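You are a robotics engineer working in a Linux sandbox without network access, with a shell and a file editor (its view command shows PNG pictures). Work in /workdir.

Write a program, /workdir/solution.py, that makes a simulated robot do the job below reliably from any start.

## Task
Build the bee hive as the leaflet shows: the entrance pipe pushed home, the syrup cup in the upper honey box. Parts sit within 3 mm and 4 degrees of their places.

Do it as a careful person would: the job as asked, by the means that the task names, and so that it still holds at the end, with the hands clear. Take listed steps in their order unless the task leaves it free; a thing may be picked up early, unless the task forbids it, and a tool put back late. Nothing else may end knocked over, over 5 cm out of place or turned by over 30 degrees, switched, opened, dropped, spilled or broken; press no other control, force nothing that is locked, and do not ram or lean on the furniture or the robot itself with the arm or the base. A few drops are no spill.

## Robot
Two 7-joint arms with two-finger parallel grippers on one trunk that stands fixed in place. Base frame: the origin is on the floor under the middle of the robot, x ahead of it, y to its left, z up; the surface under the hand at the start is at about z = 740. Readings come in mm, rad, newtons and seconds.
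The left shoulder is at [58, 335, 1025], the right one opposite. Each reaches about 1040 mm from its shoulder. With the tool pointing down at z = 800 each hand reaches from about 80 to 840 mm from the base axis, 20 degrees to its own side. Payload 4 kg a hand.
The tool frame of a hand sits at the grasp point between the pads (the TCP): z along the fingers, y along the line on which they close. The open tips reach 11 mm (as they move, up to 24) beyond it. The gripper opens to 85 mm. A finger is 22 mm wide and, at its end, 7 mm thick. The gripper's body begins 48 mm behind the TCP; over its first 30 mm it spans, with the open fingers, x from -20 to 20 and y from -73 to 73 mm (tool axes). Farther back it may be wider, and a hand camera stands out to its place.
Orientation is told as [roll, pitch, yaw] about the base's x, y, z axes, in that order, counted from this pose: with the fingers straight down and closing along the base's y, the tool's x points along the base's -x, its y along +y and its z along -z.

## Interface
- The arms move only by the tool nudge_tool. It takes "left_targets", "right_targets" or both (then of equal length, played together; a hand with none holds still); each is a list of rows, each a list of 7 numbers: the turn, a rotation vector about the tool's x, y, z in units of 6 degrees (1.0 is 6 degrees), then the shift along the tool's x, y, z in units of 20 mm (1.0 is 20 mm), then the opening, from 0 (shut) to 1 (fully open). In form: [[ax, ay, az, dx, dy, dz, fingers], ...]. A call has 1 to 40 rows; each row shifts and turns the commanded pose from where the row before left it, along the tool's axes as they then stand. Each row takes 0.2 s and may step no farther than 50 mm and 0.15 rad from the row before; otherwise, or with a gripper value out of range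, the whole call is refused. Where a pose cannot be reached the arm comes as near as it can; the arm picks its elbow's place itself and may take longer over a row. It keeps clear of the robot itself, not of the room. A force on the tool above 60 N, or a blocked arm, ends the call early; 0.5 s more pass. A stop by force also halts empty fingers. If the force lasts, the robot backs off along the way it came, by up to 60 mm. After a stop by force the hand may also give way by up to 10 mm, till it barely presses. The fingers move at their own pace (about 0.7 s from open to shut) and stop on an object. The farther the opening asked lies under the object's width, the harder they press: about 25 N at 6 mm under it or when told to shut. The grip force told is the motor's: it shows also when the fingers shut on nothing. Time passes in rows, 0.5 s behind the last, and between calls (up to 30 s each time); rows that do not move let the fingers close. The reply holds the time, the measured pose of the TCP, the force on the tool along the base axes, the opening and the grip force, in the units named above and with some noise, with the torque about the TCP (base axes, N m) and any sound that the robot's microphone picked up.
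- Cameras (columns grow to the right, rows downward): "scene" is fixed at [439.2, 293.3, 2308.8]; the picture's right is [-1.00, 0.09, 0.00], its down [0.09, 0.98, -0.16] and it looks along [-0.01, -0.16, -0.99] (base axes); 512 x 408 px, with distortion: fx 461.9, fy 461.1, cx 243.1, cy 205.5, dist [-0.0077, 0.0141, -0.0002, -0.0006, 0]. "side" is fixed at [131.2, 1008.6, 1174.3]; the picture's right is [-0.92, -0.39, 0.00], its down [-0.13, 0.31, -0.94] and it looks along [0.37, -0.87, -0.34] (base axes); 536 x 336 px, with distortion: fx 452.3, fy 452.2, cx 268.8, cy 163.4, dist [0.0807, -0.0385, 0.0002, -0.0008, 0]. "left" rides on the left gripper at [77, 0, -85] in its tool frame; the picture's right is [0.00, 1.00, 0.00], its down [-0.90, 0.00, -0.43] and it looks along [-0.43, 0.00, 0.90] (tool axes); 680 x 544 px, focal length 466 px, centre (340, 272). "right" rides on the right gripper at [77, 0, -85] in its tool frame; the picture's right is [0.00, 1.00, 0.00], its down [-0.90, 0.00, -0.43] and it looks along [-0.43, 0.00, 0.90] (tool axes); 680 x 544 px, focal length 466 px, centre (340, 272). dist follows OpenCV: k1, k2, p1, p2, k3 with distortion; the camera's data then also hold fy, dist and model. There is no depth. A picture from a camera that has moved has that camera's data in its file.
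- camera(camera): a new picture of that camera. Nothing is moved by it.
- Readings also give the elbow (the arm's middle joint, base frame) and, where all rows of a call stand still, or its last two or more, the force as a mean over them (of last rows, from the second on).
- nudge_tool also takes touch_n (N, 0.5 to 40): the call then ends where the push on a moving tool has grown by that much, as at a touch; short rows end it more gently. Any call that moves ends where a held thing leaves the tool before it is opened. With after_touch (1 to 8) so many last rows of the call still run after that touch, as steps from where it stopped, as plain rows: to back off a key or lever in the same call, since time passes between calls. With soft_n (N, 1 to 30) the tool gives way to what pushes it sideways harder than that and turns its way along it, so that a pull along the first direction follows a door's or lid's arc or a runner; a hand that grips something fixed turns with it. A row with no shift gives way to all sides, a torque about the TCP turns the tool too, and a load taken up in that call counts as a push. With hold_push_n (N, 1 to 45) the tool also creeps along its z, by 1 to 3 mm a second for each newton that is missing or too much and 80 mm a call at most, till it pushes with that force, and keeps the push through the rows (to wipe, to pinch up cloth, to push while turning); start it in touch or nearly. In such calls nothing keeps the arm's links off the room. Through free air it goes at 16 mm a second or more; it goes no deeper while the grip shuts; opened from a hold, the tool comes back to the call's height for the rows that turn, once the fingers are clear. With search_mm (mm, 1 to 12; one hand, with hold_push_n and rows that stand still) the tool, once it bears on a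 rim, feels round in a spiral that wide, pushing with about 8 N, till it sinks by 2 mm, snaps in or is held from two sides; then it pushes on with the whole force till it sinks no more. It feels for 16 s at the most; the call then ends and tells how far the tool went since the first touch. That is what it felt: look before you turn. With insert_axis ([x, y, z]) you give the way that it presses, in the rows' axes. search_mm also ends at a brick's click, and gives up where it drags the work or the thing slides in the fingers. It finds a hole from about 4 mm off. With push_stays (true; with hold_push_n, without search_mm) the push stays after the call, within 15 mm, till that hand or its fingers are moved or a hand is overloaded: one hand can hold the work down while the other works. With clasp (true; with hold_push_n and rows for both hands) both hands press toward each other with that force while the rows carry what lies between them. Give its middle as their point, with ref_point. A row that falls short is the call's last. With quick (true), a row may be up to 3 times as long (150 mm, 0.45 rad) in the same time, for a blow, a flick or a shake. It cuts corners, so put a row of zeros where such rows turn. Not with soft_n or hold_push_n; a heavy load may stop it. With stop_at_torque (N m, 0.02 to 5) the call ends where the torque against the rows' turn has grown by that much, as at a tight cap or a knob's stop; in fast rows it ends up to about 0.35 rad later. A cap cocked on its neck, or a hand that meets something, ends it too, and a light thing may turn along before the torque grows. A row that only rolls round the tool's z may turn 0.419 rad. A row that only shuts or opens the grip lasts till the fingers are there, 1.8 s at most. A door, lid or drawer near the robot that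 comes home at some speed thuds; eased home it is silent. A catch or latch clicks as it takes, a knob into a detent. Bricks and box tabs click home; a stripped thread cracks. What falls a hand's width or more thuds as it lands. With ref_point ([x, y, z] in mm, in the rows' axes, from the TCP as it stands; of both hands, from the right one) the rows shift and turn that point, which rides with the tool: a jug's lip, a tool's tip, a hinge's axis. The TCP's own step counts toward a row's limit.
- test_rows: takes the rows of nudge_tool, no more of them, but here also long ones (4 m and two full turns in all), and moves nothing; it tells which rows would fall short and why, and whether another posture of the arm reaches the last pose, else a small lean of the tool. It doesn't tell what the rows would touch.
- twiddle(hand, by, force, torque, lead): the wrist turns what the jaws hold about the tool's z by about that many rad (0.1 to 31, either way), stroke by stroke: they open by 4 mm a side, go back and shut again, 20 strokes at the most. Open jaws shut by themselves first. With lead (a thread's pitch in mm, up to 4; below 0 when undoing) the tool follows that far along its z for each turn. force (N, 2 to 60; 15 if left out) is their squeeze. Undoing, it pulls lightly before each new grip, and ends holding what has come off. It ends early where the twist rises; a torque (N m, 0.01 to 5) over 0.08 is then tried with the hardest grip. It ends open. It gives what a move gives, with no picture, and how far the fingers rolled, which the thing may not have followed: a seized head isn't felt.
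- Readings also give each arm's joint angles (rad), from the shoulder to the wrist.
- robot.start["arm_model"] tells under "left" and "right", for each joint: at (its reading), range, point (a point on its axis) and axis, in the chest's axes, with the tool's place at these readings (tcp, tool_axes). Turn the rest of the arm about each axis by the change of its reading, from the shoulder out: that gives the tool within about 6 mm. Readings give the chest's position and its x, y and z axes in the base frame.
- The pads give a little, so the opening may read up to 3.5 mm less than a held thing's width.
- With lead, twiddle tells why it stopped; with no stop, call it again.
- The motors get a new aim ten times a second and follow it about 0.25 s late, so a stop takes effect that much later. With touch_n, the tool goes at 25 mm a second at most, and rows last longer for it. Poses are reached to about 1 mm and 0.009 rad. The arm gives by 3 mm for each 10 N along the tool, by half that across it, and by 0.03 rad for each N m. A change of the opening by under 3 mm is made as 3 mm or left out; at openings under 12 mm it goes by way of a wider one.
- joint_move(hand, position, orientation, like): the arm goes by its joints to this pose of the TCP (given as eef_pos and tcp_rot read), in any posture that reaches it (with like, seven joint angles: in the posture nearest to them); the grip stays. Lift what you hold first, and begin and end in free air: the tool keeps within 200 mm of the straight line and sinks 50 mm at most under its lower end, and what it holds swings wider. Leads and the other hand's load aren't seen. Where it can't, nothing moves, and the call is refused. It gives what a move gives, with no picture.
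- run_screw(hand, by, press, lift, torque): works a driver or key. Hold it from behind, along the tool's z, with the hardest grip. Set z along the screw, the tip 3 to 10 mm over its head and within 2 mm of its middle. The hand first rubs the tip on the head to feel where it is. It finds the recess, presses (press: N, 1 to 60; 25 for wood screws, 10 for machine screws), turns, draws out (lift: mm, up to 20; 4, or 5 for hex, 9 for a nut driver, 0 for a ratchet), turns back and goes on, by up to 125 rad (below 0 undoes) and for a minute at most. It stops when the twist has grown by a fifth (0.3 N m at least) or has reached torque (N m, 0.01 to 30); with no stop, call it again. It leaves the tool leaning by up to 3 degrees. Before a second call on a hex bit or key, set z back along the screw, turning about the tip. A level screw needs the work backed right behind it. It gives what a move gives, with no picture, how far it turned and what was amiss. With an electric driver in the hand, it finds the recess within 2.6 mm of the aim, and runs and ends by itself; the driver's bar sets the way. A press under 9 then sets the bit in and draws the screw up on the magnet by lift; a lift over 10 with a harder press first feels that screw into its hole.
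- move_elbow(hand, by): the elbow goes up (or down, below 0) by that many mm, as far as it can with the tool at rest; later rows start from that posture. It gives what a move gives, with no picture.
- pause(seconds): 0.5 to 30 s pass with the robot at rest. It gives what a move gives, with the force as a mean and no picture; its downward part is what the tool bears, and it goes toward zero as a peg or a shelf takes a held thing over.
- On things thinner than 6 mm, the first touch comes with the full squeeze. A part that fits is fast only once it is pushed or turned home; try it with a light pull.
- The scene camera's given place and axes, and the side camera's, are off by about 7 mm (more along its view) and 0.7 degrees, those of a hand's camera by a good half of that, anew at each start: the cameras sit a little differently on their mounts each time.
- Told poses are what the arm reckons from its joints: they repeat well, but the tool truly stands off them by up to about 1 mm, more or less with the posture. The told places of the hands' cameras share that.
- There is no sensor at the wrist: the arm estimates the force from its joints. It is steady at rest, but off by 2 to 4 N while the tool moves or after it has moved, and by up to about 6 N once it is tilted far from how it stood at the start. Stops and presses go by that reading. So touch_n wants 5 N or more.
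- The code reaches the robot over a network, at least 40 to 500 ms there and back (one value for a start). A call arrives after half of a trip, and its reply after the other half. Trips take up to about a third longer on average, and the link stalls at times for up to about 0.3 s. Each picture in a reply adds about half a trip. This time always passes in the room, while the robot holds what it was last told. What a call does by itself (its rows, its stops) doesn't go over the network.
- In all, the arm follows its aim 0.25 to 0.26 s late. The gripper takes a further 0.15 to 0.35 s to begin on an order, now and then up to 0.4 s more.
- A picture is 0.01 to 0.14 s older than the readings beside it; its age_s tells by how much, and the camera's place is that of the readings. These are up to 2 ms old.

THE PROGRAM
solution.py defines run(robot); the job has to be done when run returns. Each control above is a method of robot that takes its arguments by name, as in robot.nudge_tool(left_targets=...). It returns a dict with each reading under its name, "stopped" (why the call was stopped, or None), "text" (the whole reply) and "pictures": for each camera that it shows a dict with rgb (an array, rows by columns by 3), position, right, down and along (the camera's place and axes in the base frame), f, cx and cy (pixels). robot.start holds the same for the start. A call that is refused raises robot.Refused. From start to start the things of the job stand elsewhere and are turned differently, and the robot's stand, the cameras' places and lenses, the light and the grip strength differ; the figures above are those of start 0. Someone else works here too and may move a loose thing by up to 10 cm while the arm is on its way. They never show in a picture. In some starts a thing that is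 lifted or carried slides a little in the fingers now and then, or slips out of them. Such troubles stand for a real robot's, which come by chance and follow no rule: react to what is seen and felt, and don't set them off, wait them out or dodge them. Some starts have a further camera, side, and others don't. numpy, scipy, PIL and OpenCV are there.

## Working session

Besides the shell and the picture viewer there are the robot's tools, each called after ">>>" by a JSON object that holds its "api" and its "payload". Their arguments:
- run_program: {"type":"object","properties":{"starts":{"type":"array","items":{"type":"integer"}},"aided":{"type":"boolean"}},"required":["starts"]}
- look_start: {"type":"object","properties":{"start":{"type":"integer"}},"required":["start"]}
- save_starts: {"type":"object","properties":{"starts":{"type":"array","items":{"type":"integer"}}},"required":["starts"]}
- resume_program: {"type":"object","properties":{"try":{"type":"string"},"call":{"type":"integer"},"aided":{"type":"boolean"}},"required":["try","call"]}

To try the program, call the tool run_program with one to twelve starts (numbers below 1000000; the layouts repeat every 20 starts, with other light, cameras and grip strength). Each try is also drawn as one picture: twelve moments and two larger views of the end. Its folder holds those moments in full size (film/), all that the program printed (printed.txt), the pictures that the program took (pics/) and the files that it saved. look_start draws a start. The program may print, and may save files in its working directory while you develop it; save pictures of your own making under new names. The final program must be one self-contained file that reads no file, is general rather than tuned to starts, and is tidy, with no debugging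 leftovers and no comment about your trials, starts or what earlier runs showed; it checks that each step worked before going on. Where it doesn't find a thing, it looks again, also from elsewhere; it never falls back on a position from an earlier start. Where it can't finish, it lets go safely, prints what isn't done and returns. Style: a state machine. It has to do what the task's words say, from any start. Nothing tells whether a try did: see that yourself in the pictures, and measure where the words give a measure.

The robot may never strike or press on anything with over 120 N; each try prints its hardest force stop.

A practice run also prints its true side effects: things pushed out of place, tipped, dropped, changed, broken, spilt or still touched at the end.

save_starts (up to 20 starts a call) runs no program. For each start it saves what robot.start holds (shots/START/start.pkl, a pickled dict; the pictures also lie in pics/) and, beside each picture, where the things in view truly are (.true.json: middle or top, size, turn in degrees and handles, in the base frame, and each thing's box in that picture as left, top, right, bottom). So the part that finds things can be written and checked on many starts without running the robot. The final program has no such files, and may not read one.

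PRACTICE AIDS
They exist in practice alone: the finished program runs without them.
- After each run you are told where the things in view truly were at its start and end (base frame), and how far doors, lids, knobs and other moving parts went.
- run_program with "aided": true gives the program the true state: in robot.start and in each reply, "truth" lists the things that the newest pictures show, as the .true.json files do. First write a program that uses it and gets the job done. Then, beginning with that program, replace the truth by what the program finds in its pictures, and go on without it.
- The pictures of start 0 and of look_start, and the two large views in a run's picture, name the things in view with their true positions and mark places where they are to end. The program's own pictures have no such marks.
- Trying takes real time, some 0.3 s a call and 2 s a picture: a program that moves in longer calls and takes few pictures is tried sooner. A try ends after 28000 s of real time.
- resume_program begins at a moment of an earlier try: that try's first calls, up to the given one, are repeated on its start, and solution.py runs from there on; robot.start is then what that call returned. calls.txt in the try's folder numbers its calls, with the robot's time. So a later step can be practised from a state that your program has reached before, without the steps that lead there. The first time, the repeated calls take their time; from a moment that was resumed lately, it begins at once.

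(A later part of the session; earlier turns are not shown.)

```bash
cd /workdir && cat src/g_build.py
```

```text
# ---------------------------------------------------------------- the job

STEPS = ("floor", "nest", "pipe", "brood", "honey", "honey", "cup", "cover", "roof")
NAMES = {"floor": "hive floor", "nest": "nest box", "pipe": "entrance pipe", "brood": "brood box",
         "honey": "honey box", "cup": "syrup cup", "cover": "inner cover", "roof": "roof"}
STOREY = {"floor": 22.0, "nest": 49.7, "brood": 39.7, "honey": 31.7, "cover": 3.1}
PIPE_HOME = shift(0, -76.1, 11.5)
PIPE_NECK = shift(0, 10.85, 11.85)          # where the pipe leaves its head
PIPE_DROOP = 4 * DEG                        # the play in the hole lets the head sink by that much
PIPE_PUSHES = 5
SETBACKS_PER_STEP, STATES_PER_STEP = 8, 150

# Views of the left half of the table, mirrored for the right: x and y looked at, heading and lean in degrees.
FIRST_SWEEP = ((560, 520, 90, 10), (560, 300, 90, 10), (560, 80, 90, 10), (760, 100, 0, 30), (760, 440, 0, 30),
               (520, 420, -90, 0), (400, 150, -30, 10))
SECOND_SWEEP = ((380, 560, 60, 10), (640, 680, 45, 25), (900, 520, 10, 35), (880, 240, -10, 35), (660, 240, -45, 15),
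                (560, -20, -40, 15), (320, 300, -90, 0), (300, 0, -70, 10))


class Builder:
    """The state machine. Each state is a method that returns the next state, or raises Setback."""

    def __init__(self, robot):
        reading = dict(robot.start)
        self.refused = robot.Refused
        self.arms = [Arm(robot, reading, name) for name in HANDS]
        self.table_z, self.planner = TABLE_Z, None
        self.built, self.loose, self.leaflet = [], [], []
        self.part = self.plan = None        # the part in work and the plan for it
        self.held = None                    # its pose in the tool frame while it is in the hand
        self.origin = None                  # where it was taken from
        self.keep_clear = None              # the points that a part which is carried aside has to leave free
        self.final = True                   # whether the plan takes it to the hive or to a stopover
        self.setbacks = self.states = 0     # counted anew for each step of the leaflet
        self.pushes, self.pipe_home = 0, False

    def run(self):
        state = self.survey
        while state:
            self.states += 1
            if self.setbacks > SETBACKS_PER_STEP or self.states > STATES_PER_STEP:
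                state = self.give_up
            DBG.state(self, state)  #dbg
            try:
                state = state()
            except (Setback, self.refused, np.linalg.LinAlgError) as trouble:
                print(f"Setback: {trouble}")
                self.setbacks += 1
                state = self.recover

    # ------------------------------------------------------------ states

    def survey(self):
        """Finds all parts and the leaflet, and calibrates the hand cameras on them."""
        for arm in self.arms:
            arm.unwind()
        views = self.sweep(FIRST_SWEEP)
        parts = recognise(views, STEPS, self.table_z)
        if len(parts) < len(STEPS):
            views += self.sweep(SECOND_SWEEP)
            parts = recognise(views, STEPS, self.table_z)
        if not any(part.kind == "floor" for part in parts):
            raise Setback("the hive floor is not to be seen")
        for _ in range(2):
            mounts, self.table_z = calibrate(parts, views, self.table_z)
        for arm, mount in zip(self.arms, mounts):
            arm.mount = mount
        for part in parts:
            part.place = self.on_table(part, part.place)
        self.built = [part for part in parts if part.kind == "floor"]
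        self.loose = [part for part in parts if part.kind != "floor"]
        self.leaflet = find_leaflet(views, self.table_z)
        self.planner = Planner(self.arms, self.table_z, np.vstack([carry(p.place, p.shape.skin) for p in parts]))
        return self.choose

    def choose(self):
        """Picks the next part of the leaflet and a plan for it."""
        if not self.to_do():
            return self.finish
        kind = self.to_do()[0]
        for part in [part for part in self.loose if not part.sure]:
            self.sight(self.nearest_arm(part.middle()), part, needed=part is self.part)
        if self.part is None or self.part.kind != kind:
            if sum(part.kind == kind for part in self.loose) < self.to_do().count(kind):
                self.loose += recognise(self.sweep(FIRST_SWEEP + SECOND_SWEEP), [kind], self.table_z, self.things())
            choices = [part for part in self.loose if part.kind == kind]
            if not choices:
                raise Setback(f"no {NAMES[kind]} is to be seen")
            self.part = min(choices, key=lambda part: norm(part.middle() - self.built[0].middle()))
        self.keep_clear = self.seats()[0][None, :3, 3]
        return self.inspect if self.make_plan() else self.make_room

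    def make_room(self):
        """Turns from a part that no grip serves to a neighbour that is in the way, to carry that off."""
        hindered, self.keep_clear = self.part, np.vstack([self.keep_clear, self.part.middle()])
        gaps = {part: gap_to(self.keep_clear, part.kind, part.place) for part in self.loose}
        for self.part in sorted(self.loose, key=gaps.get):
            if self.part.kind != hindered.kind and gaps[self.part] < ELBOW_ROOM and self.make_plan():
                print(f"The {NAMES[self.part.kind]} is in the way of the {NAMES[hindered.kind]}.")
                self.setbacks += 1
                return self.inspect
        self.part = hindered
        raise Setback(f"no grip reaches the {NAMES[hindered.kind]} and its place")

    def inspect(self):
        """Measures the hive and the part with the hand that is to do the work."""
        plan, before = self.plan, (self.carrier().place, self.part.place)
        self.send_to_rest(self.planner.other(plan.arm))
        if not self.in_entrance():
            if self.final:
                self.sight(plan.arm, self.carrier(), plan.seat @ plan.grip)
            self.sight(plan.arm, self.part, self.part.place @ plan.take)
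        changes = map(step_between, before, (self.carrier().place, self.part.place))
        if any(norm(step[:3]) > 12 or norm(step[3:]) > 0.15 for step in changes) \
                or not all(part.sure for part in self.loose):
            return self.choose
        plan.arm.straighten()
        if not self.make_plan(plan.arm):
            return self.choose
        return self.pick if self.plan.arm is plan.arm else self.inspect

    def pick(self):
        """Takes the part, and looks whether it hangs in the hand as it should."""
        arm, part = self.plan.arm, self.part
        self.take_hold(arm, part, self.plan.take)
        along_pads = step_between(part.place @ self.plan.take, arm.tool()) * (1, 0, 1, 0, 1, 0)
        self.held = inverse(nudged(self.plan.grip, along_pads))
        self.origin = self.on_table(part, arm.tool() @ self.held) if tipped(part.place) else part.place
        if self.final and self.in_entrance():
            return self.brace
        arm.go(raised(arm.aim, 20), pitch=7.0)
        arm.go(raised(arm.aim, 30), pitch=15.0)
        self.examine(arm)
        pads = carry(inverse(self.held), finger_reach(arm.gap()) * Z)
        if GRIPS[part.kind].top - pads[2] < 7:
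            raise Setback(f"the {NAMES[part.kind]} has slid too far in the fingers")
        return self.bring

    def bring(self):
        """Carries the part to just over its place, and checks both."""
        arm = self.plan.arm
        self.travel(arm, self.tool_for(raised(self.entry(), HOVER)))
        if not self.final:
            with contextlib.suppress(Setback):      # the table takes it however it hangs
                self.examine(arm)
            return self.put_down
        if self.part.kind == "pipe":
            return self.brace
        self.examine(arm, True)
        return self.set_down

    def put_down(self):
        """Lowers the part until it rests on the table."""
        arm = self.plan.arm
        self.check_grip(arm)
        arm.creep(*self.tools_over(self.seat(), 25, 10, -3), touch=10)
        if self.height_left() > 20:
            raise Setback(f"the {NAMES[self.part.kind]} meets something on its way down")
        return self.release

    def set_down(self):
        """Lowers the part until it bears on its seat, over the pegs or into the ring."""
        arm, stacked = self.plan.arm, self.part.kind != "cup"
        for attempt in range(3):
            if attempt:
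                arm.go(self.tool_for(raised(self.seat(), HOVER)), pitch=10.0)
                self.examine(arm, True)
            heights = (32, 23, 18, 7) if stacked else (25, 15, 10)
            stopped = arm.creep(*self.tools_over(self.seat(), *heights))
            DBG.aligned(self)  #dbg
            if not stopped and self.height_left() < heights[-1] + 2:
                seat = shift(*self.toward_axis()) @ self.seat() if stacked else self.seat()
                if stacked:
                    arm.creep(*self.tools_over(seat, 4, 1.5))
                arm.creep(*self.tools_over(seat, -4), touch=20 if stacked else 10, learn=False)
            self.check_grip(arm)
            if attempt and 2.5 < self.height_left() < 16:
                arm.play([arm.aim], hold_push_n=10, search_mm=3, insert_axis=(-Z @ arm.aim[:3, :3]).tolist())
            DBG.log("left", round(self.height_left(), 1), "F", arm.force().round(0), "aside", self.toward_axis().round(1))  #dbg
            if self.height_left() < 2.5:
                return self.release
        raise Setback(f"the {NAMES[self.part.kind]} does not go down onto its place")

    def brace(self):
        """Holds the nest box down by a wall with the other hand, so that the hive cannot slide."""
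        if self.plan.hold is not None:
            holder = self.planner.other(self.plan.arm)
            self.take_hold(holder, self.carrier(), self.plan.hold)
            holder.move(raised(holder.aim, -2))
        return self.push_home

    def push_home(self):
        """Slides the pipe into the entrance, feeling round for the hole where its tip meets the wall."""
        arm = self.plan.arm
        if not self.in_entrance():
            self.examine(arm, True)
            if arm.creep(*self.tools_over(self.entry(), 12, 0)):
                raise Setback("the way before the entrance is blocked")
            self.examine(arm, True)
            DBG.spoil(self)  #dbg
        measured = self.held
        for x, z in ((0, 0), (0, 3), (0, -3), (3, 0), (-3, 0), (2, 5), (-2, -5)):
            if not self.in_entrance():
                self.held = measured @ shift(x=x, z=z)
                arm.creep(*self.tools_over(self.entry(), 0, 0))
                DBG.aligned(self)  #dbg
            if self.slide_in(arm):
                self.pushes += 1
                self.let_go(self.planner.other(arm))
                arm.move(shift(*1.5 * self.seat()[:3, 1]) @ arm.aim)
                return self.release
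            arm.go(self.tool_for(self.entry()), pitch=4.0)
        self.held = measured
        raise Setback("the pipe does not enter its hole")

    def release(self):
        """Takes the load off the hand, opens it and draws it off upward."""
        arm = self.plan.arm
        self.part.place = self.seat() if self.final else self.on_table(self.part, arm.tool() @ self.held)
        if not self.in_entrance():
            arm.move(nudged(arm.tool(), arm.bias))
        self.let_go(arm)
        if self.final:
            return self.verify_pipe if self.part.kind == "pipe" else self.verify
        self.part.sure = False
        return self.choose

    def verify(self):
        """Looks whether the part sits where the leaflet shows it."""
        arm, part, cup = self.plan.arm, self.part, self.part.kind == "cup"
        limits = (2.5, 2.5, 3, 0.07, 0.07, np.inf) if cup else (4.5, 4.5, 3, 0.04, 0.04, 0.05)
        for attempt in range(2):
            view = self.look_at(arm, part, self.seat() @ self.plan.grip, 170 if cup else 250, again=attempt > 0)
            if cup:
                self.refine(view, self.carrier())
            fit = self.fit(view, part, self.seat(), np.array([3, 3, 1.5 if cup else 3, 0.03, 0.03, 0.04]),
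                           level_search(5, 2 * DEG))
            miss = step_between(self.seat(), fit.place)
            DBG.log("verify", DBG.fmt(miss), round(fit.presence, 2), fit.count, DBG.true(part.kind, fit.place))  #dbg
            if fit.presence > 0.5 and (np.abs(miss) < limits).all():
                break
        else:
            raise Setback(f"the {NAMES[part.kind]} does not sit right")
        self.refine(view, part)
        part.place = levelled(part.place)
        print(f"The {NAMES[part.kind]} is in place.")
        self.note_built()
        if cup or "pipe" in self.to_do():
            return self.choose
        self.part = next(part for part in self.built if part.kind == "pipe")
        self.built.remove(self.part)
        self.loose.append(self.part)
        self.part.place = self.seats()[0]
        return self.verify_pipe

    def verify_pipe(self):
        """Gauges the pipe in the entrance, and has it pushed again unless it is home and square."""
        first, nest = self.carrier().kind == "nest", self.built[1]
        arm = self.plan.arm if first else self.nearest_arm(carry(nest.place, -300 * Y))
        for attempt in range(2 if first else 1):
            view = self.look_at(arm, self.part, distance=170, again=attempt > 0)
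            located = self.refine(view, nest)
            fit, miss = self.gauge_pipe(view)
            DBG.log("verify", DBG.fmt(miss), round(fit.presence, 2), fit.count, DBG.true("pipe", fit.place))  #dbg
            if located and first:
                self.gauge_floor(view)
            if located and fit.presence > 0.5 and fit.count > 50:
                out, roll = -miss[1], abs(miss[4])
                self.pipe_home = out < 2.7 and roll < 8.5 * DEG
                good = self.pipe_home and not (first and out > 1.9 and self.pushes < 3)
                self.part.place = self.seats()[0] @ shift(y=-out)
                if not good and self.pushes < PIPE_PUSHES and self.make_plan():
                    return self.inspect
                break
        else:
            if first:
                self.part.place = self.on_table(self.part, self.entry())
                raise Setback("the entrance pipe is not to be seen in its hole")
        if first and self.pipe_home:
            print("The entrance pipe is home.")
        self.note_built()
        return self.choose

    def recover(self):
        """Frees the hands, setting down what is still held, and starts the step anew."""
        if self.planner is None:
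            return self.survey
        if self.plan:
            arm = self.plan.arm
            self.planner.failed.append((arm, self.plan.take))
            self.let_go(self.planner.other(arm))
            if self.held is not None and self.gripping(arm, self.part) and not self.in_entrance():
< truncated lines 293-472 >
...easy pose; again asks for another side than the last time."""
        other, like = self.planner.other(arm), arm.aim if like is None else like
        target, others = part.middle() + HEIGHT[part.kind] / 2 * Z, self.bodies(part)
        options, outline = [], carry(part.place, part.shape.skin[::6]) + Z
        from_front = part is self.part and self.in_entrance()
        leans = np.arange(-20 if from_front or tipped(part.place) == 1 else 0, 51, 10) * DEG
        for k, lean, more in itertools.product(range(16), leans, (0, 70, 140)):
            tool = viewing_pose(target, distance + more, split(like)[0] + k * np.pi / 8, lean)
            turned = angle_between(tool, like)
            ray = unit(target - carry(tool, CAMERA_AT)) @ part.place[:3, :3]
            options.append((2 * self.planner.effort(arm, tool, 0) + 0.4 * abs(turned - 1.2 * again) + lean ** 2
                            + more / 100 + 4 * max(0, 0.55 - (ray[1] if from_front else abs(ray[2]))), tool))
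        limit, best = np.inf, None
        for cost, tool in sorted(options, key=lambda option: option[0]):
            if cost >= limit:
                break
            cost += 3 * hidden(outline, carry(tool, CAMERA_AT), others).mean()
            if cost < limit and clear(carry(tool, hand_skin(OPEN)), self.bodies(), 22.0) \
                    and arm.distance(tool, other, other.rest) > 25:
                limit, best = cost, tool
        if best is None:
            raise Setback(f"the {arm.name} hand cannot get a view of the {NAMES[part.kind]}")
        self.send_to_rest(other)
        with contextlib.suppress(Shortfall):
            self.travel(arm, best, OPEN)
        view = arm.look()
        DBG.save(view, "at_" + part.kind)  #dbg
        return view

    def fit(self, view, part, start, spread, search):
        others = self.bodies(part)
        if self.held is not None and part is not self.part:
            others.append((self.part.shape, self.plan.arm.tool() @ self.held))
        return rate(view, part.kind, fit_shape(view, part.shape, start, spread, search, others), others)

    def move_to(self, part, place):
        """Notes a part's new pose; the hive moves as one."""
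        change = levelled(place) @ inverse(part.place)
        for member in self.built if part in self.built else ():
            member.place = levelled(change @ member.place)
        if part not in self.built:
            part.place, part.sure = place, True

    def gauge_pipe(self, view):
        """Fits the pipe in the entrance; returns the fit and its step from home, taken at the pipe's neck."""
        home, axes = self.seats()[0] @ PIPE_NECK, steps_about(PIPE_NECK)
        spread = np.array([1, 3, 0.6, 0.02, 0.1, 0.03])[:, None] * axes
        starts = [home @ shift(y=-out) @ turn(PIPE_DROOP * X) @ turn(roll * Y) @ inverse(PIPE_NECK)
                  for out in (2, 10, 18) for roll in (0, -0.2, 0.2)]
        fit = max((self.fit(view, self.part, start, spread, np.array([[2], [5], [0.1]]) * axes[[0, 1, 4]])
                   for start in starts), key=lambda fit: fit.presence)
        return fit, step_between(home, fit.place @ PIPE_NECK)

    def gauge_floor(self, view):
        """Notes where the floor lies under the nest box, which the pipe has pushed to the back of the pegs' play."""
        floor, nest = self.built[:2]
        fit = self.fit(view, floor, floor.place, np.array([1.5, 1.5, 0.05, 3e-4, 3e-4, 0.02]), level_search(3, DEG))
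        aside = step_between(nest.place, fit.place)[0] * (fit.support > 0.5 and fit.count > 25)
        floor.place = nest.place @ shift(np.clip(0.75 * aside, -1, 1), -0.4, -STOREY["floor"])

    def refine(self, view, part, reach=10.0, least=60):
        """Fits a part near where it is believed to be; returns whether it is there."""
        small = part.kind in SMALL
        if part is self.part and self.in_entrance():
            fit, miss = self.gauge_pipe(view)
            fit.place = self.seats()[0] @ shift(*miss[:2])
        else:
            level = np.array([5, 5, 0.4 if small else 1.5, 0.003, 0.003, 0.1])
            spread = ASKEW_SPREAD / 3 if self.askew(part) else level
            turn_range = reach * (1.2 if small else 0.4) * DEG
            fit = self.fit(view, part, part.place, spread, level_search(reach, turn_range))
            if fit.presence < 0.65:
                wider = self.fit(view, part, part.place, spread, level_search(reach + 15, turn_range))
                fit = wider if wider.presence > fit.presence + 0.1 else fit
        DBG.fitted(self, part, fit)  #dbg
        if fit.presence < 0.5 or fit.count < (least / 2 if small else least):
            return False
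        self.move_to(part, fit.place)
        return True

    def sight(self, arm, part, like=None, needed=True):
        """Measures a part from close by, searching for it if it is not where it was."""
        for attempt in range(4):
            view = self.look_at(arm, part, like, again=attempt == 2)
            if part.kind in SMALL:
                self.search(part, [view])
            if self.refine(view, part):
                if part in self.loose:
                    others = self.bodies(part)
                    part.place = max(twins(part.kind, part.place), key=lambda twin: peg_evidence(
                        view, part.shape, twin, others) + 1.5 * (angle_between(twin, part.place) < 0.1))
                return self.glance(view, part)
            if not self.search(part, [view]) and attempt:
                wide = [self.look_at(arm, part, distance=420, again=k > 0) for k in range(2)]
                if not self.search(part, wide) and not self.search(part, self.sweep(FIRST_SWEEP + SECOND_SWEEP)):
                    break
            if self.planner.effort(arm, tool_pose(part.middle() + 150 * Z, 0, 0.5)) > 3:
                arm = self.nearest_arm(part.middle())
        part.sure = True
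        if needed:
            raise Setback(f"the {NAMES[part.kind]} is not to be found")

    def search(self, part, views):
        """Looks through the pictures for a part that was moved or dropped; returns whether it is there."""
        together = self.built if part in self.built else [part]
        known = [thing for thing in self.built + self.loose if thing not in together and thing.sure]
        found = recognise(views, [part.kind], part.place[2, 3] if part in self.built else self.table_z, known)
        DBG.log("search", part.kind, [(f.place[:3, 3].round(), round(f.worth, 2)) for f in found])  #dbg
        place = found[0].place if found else None
        if part in self.loose and len(views) == 2:
            place = find_fallen(views, part.kind, self.table_z, bodies_of(known), place)
            DBG.log("fallen", None if place is None else (place[:3, 3].round(), round(np.arccos(place[2, 2]) / DEG), DBG.true(part.kind, place)))  #dbg
        if place is not None:
            self.move_to(part, place)
        return place is not None

    def glance(self, view, sighted):
        """Notes which other loose parts in the picture are no longer where they were."""
        for part in self.loose:
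            if part is not sighted and share_shown(view, part.kind, part.place, self.bodies(part)) > 0.75:
                fit = self.fit(view, part, part.place, FLAT_SPREAD, level_search(10, 4 * DEG))
                part.sure = fit.presence > 0.42 or part.doubts >= 3
                part.doubts += not part.sure
                if not part.sure: DBG.log("unsure", part.kind, round(fit.support, 2), round(fit.quality, 2))  #dbg

    def examine(self, arm, with_hive=False):
        """Measures how the part hangs in the hand, and checks that the hive is still below it."""
        self.check_grip(arm)
        other = self.planner.other(arm)
        view, part = arm.look([other.fingers()]), self.part
        DBG.save(view, "held_" + part.kind)  #dbg
        start = arm.tool() @ self.held
        axes = steps_about(inverse(start) @ tool_pose(carry(arm.tool(), 15 * Z), split(arm.tool())[0]))
        twist = 0.1 * (part.kind == "cover")        # it can turn about its round knob
        sunk, slid = (0.3, 0.3, 4, 0.006, 0.05, 0.006 + twist), (4, 1, 5, 0.03, 0.06, 0.03 + twist)
        slips = ((sunk, (1, 1, 4, 0, 0.04, 0), [0]), (sunk, (1, 0, 4, 0, 0.12, twist), [0, 6, 12, 18]),
                 (slid, (3, 3, 4, 0, 0, 0.03), [0]), (slid, (10, 0, 6, 0, 0.2, 2 * twist), [0, 8, 16]))
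        best, found = None, -1
        for spread, ranges, depths in slips:
            if found < 0.62:
                spread, search = np.array([spread, ranges])[..., None] * axes
                fit = max((self.fit(view, part, raised(start, -depth), spread, search[search.any(1)])
                           for depth in depths), key=lambda fit: fit.support)
                if max(fit.support, fit.tag_support[PLAIN]) > found + 0.1:
                    best, found = fit, max(fit.support, fit.tag_support[PLAIN])
        DBG.inhand(self, best)  #dbg
        if found < 0.42:
            raise Setback(f"the {NAMES[part.kind]} does not hang in the hand as it should")
        self.held = inverse(arm.tool()) @ best.place
        if with_hive:
            carrier = self.carrier()
            fit = self.fit(view, carrier, carrier.place, np.array([2, 2, 1, 0.003, 0.003, 0.02]),
                           level_search(3, 0.02))
            DBG.fitted(self, carrier, fit)  #dbg
            if fit.count > 25 and fit.support < 0.3:
                raise Setback("the hive is not where it was")
            if part.kind in SMALL and fit.support > 0.55 and fit.count > 90:
                self.move_to(carrier, fit.place)

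    # ------------------------------------------------------------ moving

    def travel(self, arm, goal, opening=None):
        """Goes to the goal over everything on the table, with the fingers at the opening from half way up."""
        carrying = self.held is not None and arm is self.plan.arm
        if not carrying:
            arm.straighten()
        skin = hand_skin(max(arm.gap(), opening or 0))
        if carrying:
            skin = np.vstack([skin, carry(self.held, self.part.shape.skin)])
        lowest = self.table_z + (285 if self.planner is None else 40 if carrying and self.part.kind in SMALL else 80)
        other, route, room = self.arms[arm is self.arms[0]], None, -np.inf
        detours = [[shift(*offset) @ end] for offset in 140 * circle(Z, 1, 8)[0] + 70 * Z for end in (goal, arm.aim)]
        lanes = [self.planner.lane(arm, self.part.kind, goal, self.bodies())] if carrying else []
        for detour in lanes + [[]] + detours:
            if room < 30 and all(arm.strain(corner) < 1 for corner in detour):
                poses = arm.route([arm.aim, *detour, goal], skin, self.bodies(), lowest)
                rooms = np.sort([arm.distance(tool, other, other.tool()) for tool in poses])
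                if rooms[:3].mean() > room + 2 and not (detour and max(map(arm.strain, poses)) > 1.1):
                    route, room = poses, rooms[:3].mean()
                    if detour or lanes: DBG.log("lane" if lanes and detour is lanes[0] else "detour", len(detour), len(poses), round(room))  #dbg
        if opening is not None and opening != arm.opening:
            if route[0][2, 3] > arm.aim[2, 3] + 1:
                arm.go(route[0])
            arm.opening = float(opening)
        arm.go(*route, pitch=25.0 if carrying else 40.0)

    def send_to_rest(self, arm):
        if norm(step_between(arm.aim, arm.rest)) > 6:
            try:
                self.travel(arm, arm.rest)
            except Setback:
                arm.unwind()

    def gripping(self, arm, part):
        return arm.opening < GRIPS[part.kind].width and abs(arm.gap() - GRIPS[part.kind].width) < 5

    def check_grip(self, arm):
        if not self.gripping(arm, self.part):
            raise Setback(f"the {NAMES[self.part.kind]} has left the hand")

    def take_hold(self, arm, part, grip):
        """Comes down on the part, after a last look from just above it, and closes the fingers."""
        self.travel(arm, raised(part.place @ grip, HOVER), opening_for(part.kind))
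        view = arm.look([self.planner.other(arm).fingers()])
        DBG.save(view, "over_" + part.kind)  #dbg
        if not self.refine(view, part, 4.0, 40):
            raise Setback(f"the {NAMES[part.kind]} is not where it was")
        goal = part.place @ grip
        if arm.creep(raised(goal, 28), raised(goal, 12), goal) and (arm.tool() - goal)[2, 3] > 3:
            raise Setback(f"the fingers met something on their way to the {NAMES[part.kind]}")
        arm.set_fingers(max(0, GRIPS[part.kind].width - 12))
        arm.play([arm.aim])
        DBG.log("gap", arm.gap(), "F", arm.force().round(0), DBG.fmt(step_between(part.place @ grip, arm.tool())))  #dbg
        if not self.gripping(arm, part):
            raise Setback(f"the fingers did not close on the {NAMES[part.kind]}")

    def let_go(self, arm):
        """Opens a hand that is low or shut, and lifts it clear."""
        if self.held is not None and arm is self.plan.arm:
            self.held, opening = None, opening_for(self.part.kind)
        elif arm.opening < GRIPS["nest"].width:
            opening = opening_for("nest")
            arm.move(arm.tool())
        else:
            return
        arm.set_fingers(opening)
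        arm.go(raised(arm.aim, 30), pitch=8.0)

    def slide_in(self, arm):
        """Pushes the pipe along its hole in small steps, and eases off again; returns whether it is inside."""
        holder, seat = self.planner.other(arm), self.seat()
        anchor, axis, free_force = inverse(holder.tool()) @ seat, seat[:3, 1], arm.force()
        along = np.concatenate([axis @ arm.aim[:3, :3], np.zeros(3)])
        braced, begun = self.plan.hold is not None, self.in_entrance()
        goal = arm.tool() if begun else self.tool_for(self.entry())
        for _ in range(25):
            goal = shift(*(2 if begun else 3) * axis) @ goal
            stopped = arm.move(nudged(goal, arm.bias), pitch=1.5)
            self.check_grip(arm)
            home = holder.tool() @ anchor if braced else seat
            out, push = -step_between(home, arm.tool() @ self.held)[1], (free_force - arm.force()) @ axis
            miss = step_between(arm.tool(), goal)
            if out > 25:
                arm.bias = arm.bias + 0.6 * (miss - (miss @ along) * along)
            DBG.log(f"<{out:.1f} {push:.0f}N {DBG.fmt(step_between(home, arm.tool() @ self.held)[[0, 2]])}>", end="")  #dbg
            limit = 7 if out > 18 else 40 if out > 4 else 20 if braced and begun else 9
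            if stopped or push > limit or out < (-3 if braced else -1) or norm((home - seat)[:3, 3]) > 3 + limit / 3:
                break
        arm.bias = arm.bias - (arm.bias @ along) * along
        arm.move(nudged(arm.tool(), arm.bias), pitch=2.0)
        self.move_to(self.built[1], (holder.tool() @ anchor if braced else seat) @ inverse(PIPE_HOME))
        return out < 18


def run(robot):
    Builder(robot).run()
```

```bash
cd /workdir && sed -n 288,476p src/g_build.py
```

```text
        if self.plan:
            arm = self.plan.arm
            self.planner.failed.append((arm, self.plan.take))
            self.let_go(self.planner.other(arm))
            if self.held is not None and self.gripping(arm, self.part) and not self.in_entrance():
                return self.put_aside
            if self.held is not None and not self.in_entrance():
                self.part.place = resting(self.part.kind, arm.tool() @ self.held, self.table_z, self.bodies())
                self.let_go(arm)
                return self.find_dropped
            self.let_go(arm)
        if self.part and self.in_entrance():
            if self.setbacks < 3:
                return self.verify_pipe
            self.note_built()
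        elif self.part:
            self.part.sure = False
        return self.choose

    def find_dropped(self):
        """Looks from two sides where the part that left the hand has come to lie."""
        part, self.part.sure = self.part, False
        self.search(part, [self.look_at(self.plan.arm, part, distance=330, again=k > 0) for k in range(2)])
        return self.choose

    def put_aside(self):
        """Carries the part in the hand to a free place on the table."""
        arm, others, kind = self.plan.arm, self.bodies(self.part), self.part.kind
        self.final, below = False, self.on_table(self.part, arm.tool() @ self.held)
        if self.planner.vacant(kind, below, others, 3.0) or norm(below - self.origin) < 5:
            self.plan = self.plan._replace(seat=below)
            return self.put_down
        spots = itertools.islice(self.planner.free_places(kind, others, self.origin[:2, 3]), 6)
        costs = [(self.planner.effort(arm, spot @ self.plan.grip) + norm(spot - self.origin) / 300
                  + crowding(kind, spot, self.plan.grip, others, self.table_z), spot)
                 for places in spots for spot in places]
        cost, spot = min(costs, key=lambda entry: entry[0], default=(np.inf, None))
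        self.plan = self.plan._replace(seat=spot if np.isfinite(cost) else self.origin)
        return self.bring

    def give_up(self):
        """Lowers what is held until it rests, lets go, and tells what is not done."""
        print("Not done: " + ", ".join(NAMES[kind] for kind in self.to_do()) + ".")
        for arm in self.arms:
            with contextlib.suppress(Setback, self.refused):
                if self.held is not None and arm is self.plan.arm and not self.in_entrance():
                    self.travel(arm, self.tool_for(raised(self.origin, HOVER)))
            with contextlib.suppress(Setback, self.refused):
                if self.held is not None and arm is self.plan.arm and not self.in_entrance():
                    arm.creep(raised(arm.aim, self.table_z - (arm.aim @ self.held)[2, 3]), touch=10)
                self.let_go(arm)
                self.send_to_rest(arm)
        return None

    def finish(self):
        for arm in self.arms:
            self.send_to_rest(arm)
        print("The hive is built." if self.pipe_home else "Not done: the entrance pipe is not quite home.")
        return None

    # ------------------------------------------------------------ what is where

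    def things(self):
        return self.built + self.loose + self.leaflet

    def to_do(self):
        steps = list(STEPS)
        for part in self.built:
            steps.remove(part.kind)
        return steps

    def note_built(self):
        self.loose.remove(self.part)
        self.built.append(self.part)
        self.part, self.setbacks, self.states, self.planner.failed = None, 0, 0, []
        DBG.errors(self)  #dbg

    def bodies(self, without=None):
        in_hand = self.part if self.held is not None else None
        return bodies_of(thing for thing in self.things() if thing is not without and thing is not in_hand)

    def carrier(self):
        """The top storey of the hive so far."""
        return next(part for part in reversed(self.built) if part.kind not in SMALL)

    def toward_axis(self):
        """A small level shift that spends the pegs' play on bringing the hive back over the floor's middle."""
        way = (self.built[0].place - self.carrier().place)[:2, 3]
        outward = unit((self.seat()[:3, 3] - self.plan.arm.shoulder)[:2])       # a hand that presses down slides out
        return way * 1.8 / max(norm(way), 1.8) - 0.35 * outward

    def seats(self):
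        carrier, kind = self.carrier(), self.part.kind
        if kind == "pipe":
            return [self.built[1].place @ PIPE_HOME]
        count = {"cup": 16, "roof": 2}.get(kind, 1)
        height = PLATE if kind == "cup" else STOREY[carrier.kind]
        return [carrier.place @ upright(0, 0, height, 2 * np.pi * k / count) for k in range(count)]

    def seat(self):
        """Where the plan takes the part, by the newest measure of the hive."""
        if not self.final:
            return self.plan.seat
        return min(self.seats(), key=lambda seat: angle_between(seat, self.plan.seat))

    def entry(self):
        return self.seat() @ shift(y=-PIPE_RUN) if self.final and self.part.kind == "pipe" else self.seat()

    def in_entrance(self):
        if self.part.kind != "pipe" or "nest" in self.to_do():
            return False
        place = self.part.place if self.held is None else self.plan.arm.tool() @ self.held
        x, y, z = step_between(self.seats()[0], place)[:3]
        return abs(x) < 4 and abs(z) < 5 and -19 < y < 5

    def on_table(self, part, place):
        """The pose next to place in which the part rests on the table."""
        yaw = yaw_of(place @ tipping(-tipped(place)))
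        return upright(*place[:2, 3], self.table_z, yaw) @ lying(part.kind, tipped(place))

    def askew(self, part):
        """Whether a loose part lies on something other than the table."""
        step = step_between(self.on_table(part, part.place), part.place)
        return part in self.loose and (norm(step[:3]) > 7 or norm(step[3:]) > 3 * DEG)

    def tool_for(self, place):
        return place @ inverse(self.held)

    def tools_over(self, place, *heights):
        return [self.tool_for(raised(place, height)) for height in heights]

    def height_left(self):
        return (self.plan.arm.tool() @ self.held)[2, 3] - self.seat()[2, 3]

    def nearest_arm(self, point):
        return min(self.arms, key=lambda arm: norm(arm.shoulder - point))

    def make_plan(self, arm=None):
        """Plans the part's way, by a stopover where no single grip serves well; returns whether there is one."""
        kind, others, planner = self.part.kind, self.bodies(self.part), self.planner
        for _ in range(6):
            if self.in_entrance():
                firm = self.carrier().kind == "nest" and step_between(self.part.place, self.seats()[0])[1] > 3
                plan = direct = planner.push(self.seats()[0], others, self.built[1].place, firm, arm)
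            elif kind != self.to_do()[0] or tipped(self.part.place) or self.askew(self.part):
                plan, direct = planner.removal(kind, self.part.place, others, self.keep_clear, arm), None
            else:
                task = (kind, self.part.place, self.seats(), others, self.built[1].place if kind == "pipe" else None)
                plan = direct = planner.plan(*task, favourite=arm)
                if plan is None or plan.cost > 3:
                    plan = planner.stopover(*task, limit=plan.cost - 1 if plan else np.inf, favourite=arm) or plan
            if plan is None:
                return False
            self.plan, self.final = plan, plan is direct
            DBG.log("plan", kind, plan.arm.name, round(plan.cost, 2), self.final, np.round(split(plan.take)[1] / DEG), plan.hold is not None)  #dbg
            if plan.arm is not arm or planner.confirmed(plan, self.part.place, self.entry()):
                break
            planner.failed += [(plan.arm, plan.take)] * 4
        return True

    # ------------------------------------------------------------ looking

    def sweep(self, spots):
        """Pictures of the whole table from high up."""
        views = []
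        for arm in self.arms:
            self.send_to_rest(self.arms[arm is self.arms[0]])
            arm.set_fingers(OPEN)
            own = []
            for x, y, heading, lean in spots:
                goal = viewing_pose((x, arm.side * y, self.table_z + 20), 440, arm.side * heading * DEG, lean * DEG)
                with contextlib.suppress(Shortfall):
                    self.travel(arm, goal)
                own.append(arm.look())
                DBG.save(own[-1], "sweep")  #dbg
            if arm.table_tint is None:
                arm.table_tint = np.median([view.table_tint for view in own], axis=0)
            for view in own:
                view.table_tint = arm.table_tint
            self.send_to_rest(arm)
            views += own
        return views

    def look_at(self, arm, part, like=None, distance=250, again=False):
        """A picture of the part from a clear, easy pose; again asks for another side than the last time."""
        other, like = self.planner.other(arm), arm.aim if like is None else like
        target, others = part.middle() + HEIGHT[part.kind] / 2 * Z, self.bodies(part)
        options, outline = [], carry(part.place, part.shape.skin[::6]) + Z
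        from_front = part is self.part and self.in_entrance()
```

```bash
cd /workdir && cat dev/dbg.py && cat dev/drift.py && cat build.py
```

```text
import pickle, time as _time
SPOIL=None; STOP_AT=None
class _Dbg:
    KIND={'hive floor':'floor','nest box':'nest','brood box':'brood','honey box':'honey','syrup cup':'cup','inner cover':'cover','hive roof':'roof','entrance pipe':'pipe'}
    def __init__(s): s.n=0; s.f=None; s.truth=None; s.t=0; s.b=None; s.calls=0; s.last=None
    def log(s,*a,end='\n'):
        if s.f is None: s.f=open('log.txt','w')
        print('   ',*a,end=end,file=s.f,flush=True)
    def fmt(s,v): return '['+' '.join(f'{x:.1f}' for x in v*np.array([1,1,1,57.3,57.3,57.3])[:len(v)])+']'
    def state(s,b,st):
        if STOP_AT and st.__name__=='choose' and b.built and STOP_AT in [p.kind for p in b.built]: b.to_do=lambda:[]
        s.b=b; s.log(f"\n== {st.__name__} {b.part.kind if b.part else ''} t={s.t} call={s.calls} cpu={_time.process_time():.0f}")
    def reply(s,arm,control,r):
        s.calls+=1; s.t=r.get('t',s.t)
        if r.get('truth') and control=='camera': s.truth=r['truth']
        if control=='camera': s.last=(r['pictures'][arm.name],{k:v for k,v in arm.reading.items() if k not in('pictures','arm_model')})
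        if r.get('stopped'): s.log('STOP',arm.name,r['stopped'][:160])
        for l in r['text'].split('\n'):
            if any(w in l for w in('sound','heard','click','thud','fell short','falls short','felt')): s.log('TEXT',l[:200])
    def save(s,view,name):
        s.n+=1; b=s.b; pic=dict(s.last[0]); pic['rgb']=cv2.imencode('.png',np.ascontiguousarray(pic['rgb']))[1].tobytes()
        pickle.dump({'truth':s.truth,'pic':pic,'read':s.last[1],'hand':view.hand,'camera':view.camera,'tint':view.table_tint,'held':b.held,'table_z':b.table_z,
                     'things':[(t.kind,t.place,t is b.part,t in b.built) for t in b.things()]},open(f'v{s.n:03d}_{name}.pkl','wb'))
        if name!='sweep': s.log(f'pic {s.n} {name} {view.hand} call={s.calls}')
    def true(s,kind,place):
        c=[t for t in s.truth or [] if s.KIND.get(t['name'])==kind]
        if not c: return ''
        off={'floor':(0,-17.5),'pipe':(0,12.5)}.get(kind,(0,0)); m=carry(place,(*off,HEIGHT[kind]/2)); t=min(c,key=lambda t:norm(np.array(t['centre'])-m))
        return f"true-est {s.fmt(np.r_[np.array(t['centre'][:2])-m[:2],t['foot_top_z'][0]-place[2,3]])} yaw {wrap(t['yaw']*DEG-yaw_of(place))/DEG:.1f} tilt {t['tilt']}"
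    def fitted(s,b,part,fit): s.log('fit',part.kind,s.fmt(step_between(part.place,fit.place)),f'sup {fit.support:.2f} p {fit.presence:.2f} n {fit.count}',s.true(part.kind,fit.place))
    def inhand(s,b,fit):
        if fit.place is None: return s.log('inhand none')
        T=b.plan.arm.tool(); d=inverse(T)@fit.place@inverse(b.held)
        s.log('inhand',b.part.kind,s.fmt(step_between(np.eye(4),d)),f'sup {fit.support:.2f} n {fit.count}',s.true(b.part.kind,fit.place))
    def spoil(s,b):
        if SPOIL is not None: b.held=b.held@shift(*SPOIL)
    def aligned(s,b): s.log('aligned',s.fmt(step_between(b.entry(),b.plan.arm.tool()@b.held)),'bias',s.fmt(b.plan.arm.bias))
    def errors(s,b): s.log('built',[(t['name'][:5],[int(x) for x in t['centre']],int(t['yaw']),t['tilt']) for t in s.truth or [] if norm(np.array(t['centre'][:2])-b.built[0].place[:2,3])<100])
DBG=_Dbg()
_print=print
def print(*a,**k):
    if 'file' in k: return _print(*a,**k)
    DBG.log('PRINT',*a)
    if 'Setback' in str(a[0]) or 'Not done' in str(a[0]) or 'built' in str(a[0]): _print(*[str(x)[:150] for x in a],**k)
def end_first():
    _mp=Builder.make_plan; DBG.stood=False
    def mp(self,arm=None):
        global grips
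        if self.part.kind=='pipe' and tipped(self.part.place): DBG.stood=True
        if self.part.kind!='pipe' or DBG.stood: return _mp(self,arm)
        g=grips; grips=lambda k:[(gr,gr,0) for _,gr,_ in righting_grips('pipe',1)[::8]]; others=self.bodies(self.part); plan=None
        for places in itertools.islice(self.planner.free_places('pipe',others,(self.part.place[:2,3]+self.built[0].place[:2,3])/2),12):
            plan=self.planner.plan('pipe',self.part.place,[p@lying('pipe',1) for p in places],others,favourite=arm)
            if plan: break
        grips=g
        if not plan: DBG.stood=True; print('Setback (dbg): cannot stand'); return _mp(self,arm)
        self.plan,self.final=plan,False; return True
    Builder.make_plan=mp
def droppy(kinds,far=55):
    _bring=Builder.bring; done=[]
    def bring(self):
        if not self.final or self.part in done or self.part.kind not in kinds: return _bring(self)
        done.append(self.part); arm=self.plan.arm
        rng=np.random.default_rng(int(abs(self.arms[0].shoulder[0]*1000+self.built[0].place[0,3]))+len(self.built))
        a=arm.aim; goal=self.tool_for(raised(self.entry(),HOVER)); self.travel(arm,goal)
        d=rng.uniform(0,{'nest':120,'pipe':30}.get(self.part.kind,far)); goal=shift(*d*unit((a-goal)[:2,3]))@goal
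        arm.go(goal); DBG.log('PRINT DROP',self.part.kind,round(d)); arm.set_fingers(GRIPS[self.part.kind].width+6)
        raise Setback(f'(dbg) dropped {self.part.kind} {d:.0f}')
    Builder.bring=bring
def tumble():
    global STEPS,STOP_AT
    STEPS=("floor","honey","cup","nest","pipe","brood","honey","cover","roof"); STOP_AT='cup'
    _bring=Builder.bring; done=[]
    def bring(self):
        if done or self.part.kind!='cup': return _bring(self)
        done.append(1); arm=self.plan.arm
        rng=np.random.default_rng(int(abs(self.arms[0].shoulder[0]*1000+self.built[0].place[0,3])))
        h=split(arm.aim)[0]; at=(arm.aim@self.held)[:3,3]+rng.uniform(10,50)*Z
        t=min((tool_pose(at+20*Z,h+k*np.pi/4,rng.uniform(45,70)*DEG) for k in range(8)),key=lambda t:arm.strain(t)+rng.uniform(0,0.2)+9*(not clear(carry(t,hand_skin(50)),self.bodies(),10)))
        self.travel(arm,t); DBG.log('PRINT DROP'); arm.set_fingers(44)
        raise Setback('(dbg) dropped cup')
    Builder.bring=bring
import sys,glob,pickle,re,numpy as np
for d in sorted(sum([glob.glob('/workdir/runs/'+a) for a in sys.argv[1:]],[])):
    L=open(d+'/log.txt').read().split('\n')
    b=[eval(l.strip()[6:]) for l in L if l.strip().startswith('built')]
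    if not b or not b[-1]: continue
    hands=[]
    for l in L:
        m=re.match(r'\s+plan (\w+) (\w+)',l)
        if m: last=m.group(2)[0]
        if 'is in place' in l and 'pipe' not in l and 'cup' not in l: hands.append(last)
    b=b[-1]; f=[x for x in b if x[0]=='hive ' and x[1][2]<770][0]; y=np.radians(f[2])
    c=np.array(f[1][:2])+17.5*np.array([-np.sin(y),np.cos(y)])
    s=sorted([x for x in b if x is not f and x[0] not in('entra','syrup')],key=lambda x:x[1][2])
    print(d[-11:],f[2],''.join(hands),' '.join(f"({x[1][0]-c[0]:.1f},{x[1][1]-c[1]:.1f},{(x[2]-f[2]+90)%180-90})" for x in s))
import sys,glob
s=''.join(open(f).read() for f in sorted(glob.glob('/workdir/src/*.py')))
if len(sys.argv)>1 and sys.argv[1]=='final':
    s=''.join(l for l in s.splitlines(True) if not l.rstrip().endswith('#dbg'))
else:
    s+=open('/workdir/dev/dbg.py').read()+''.join(a+'\n' for a in sys.argv[1:])
open('/workdir/solution.py','w').write(s); compile(s,'solution.py','exec'); print(len(s.splitlines()),'lines')
```

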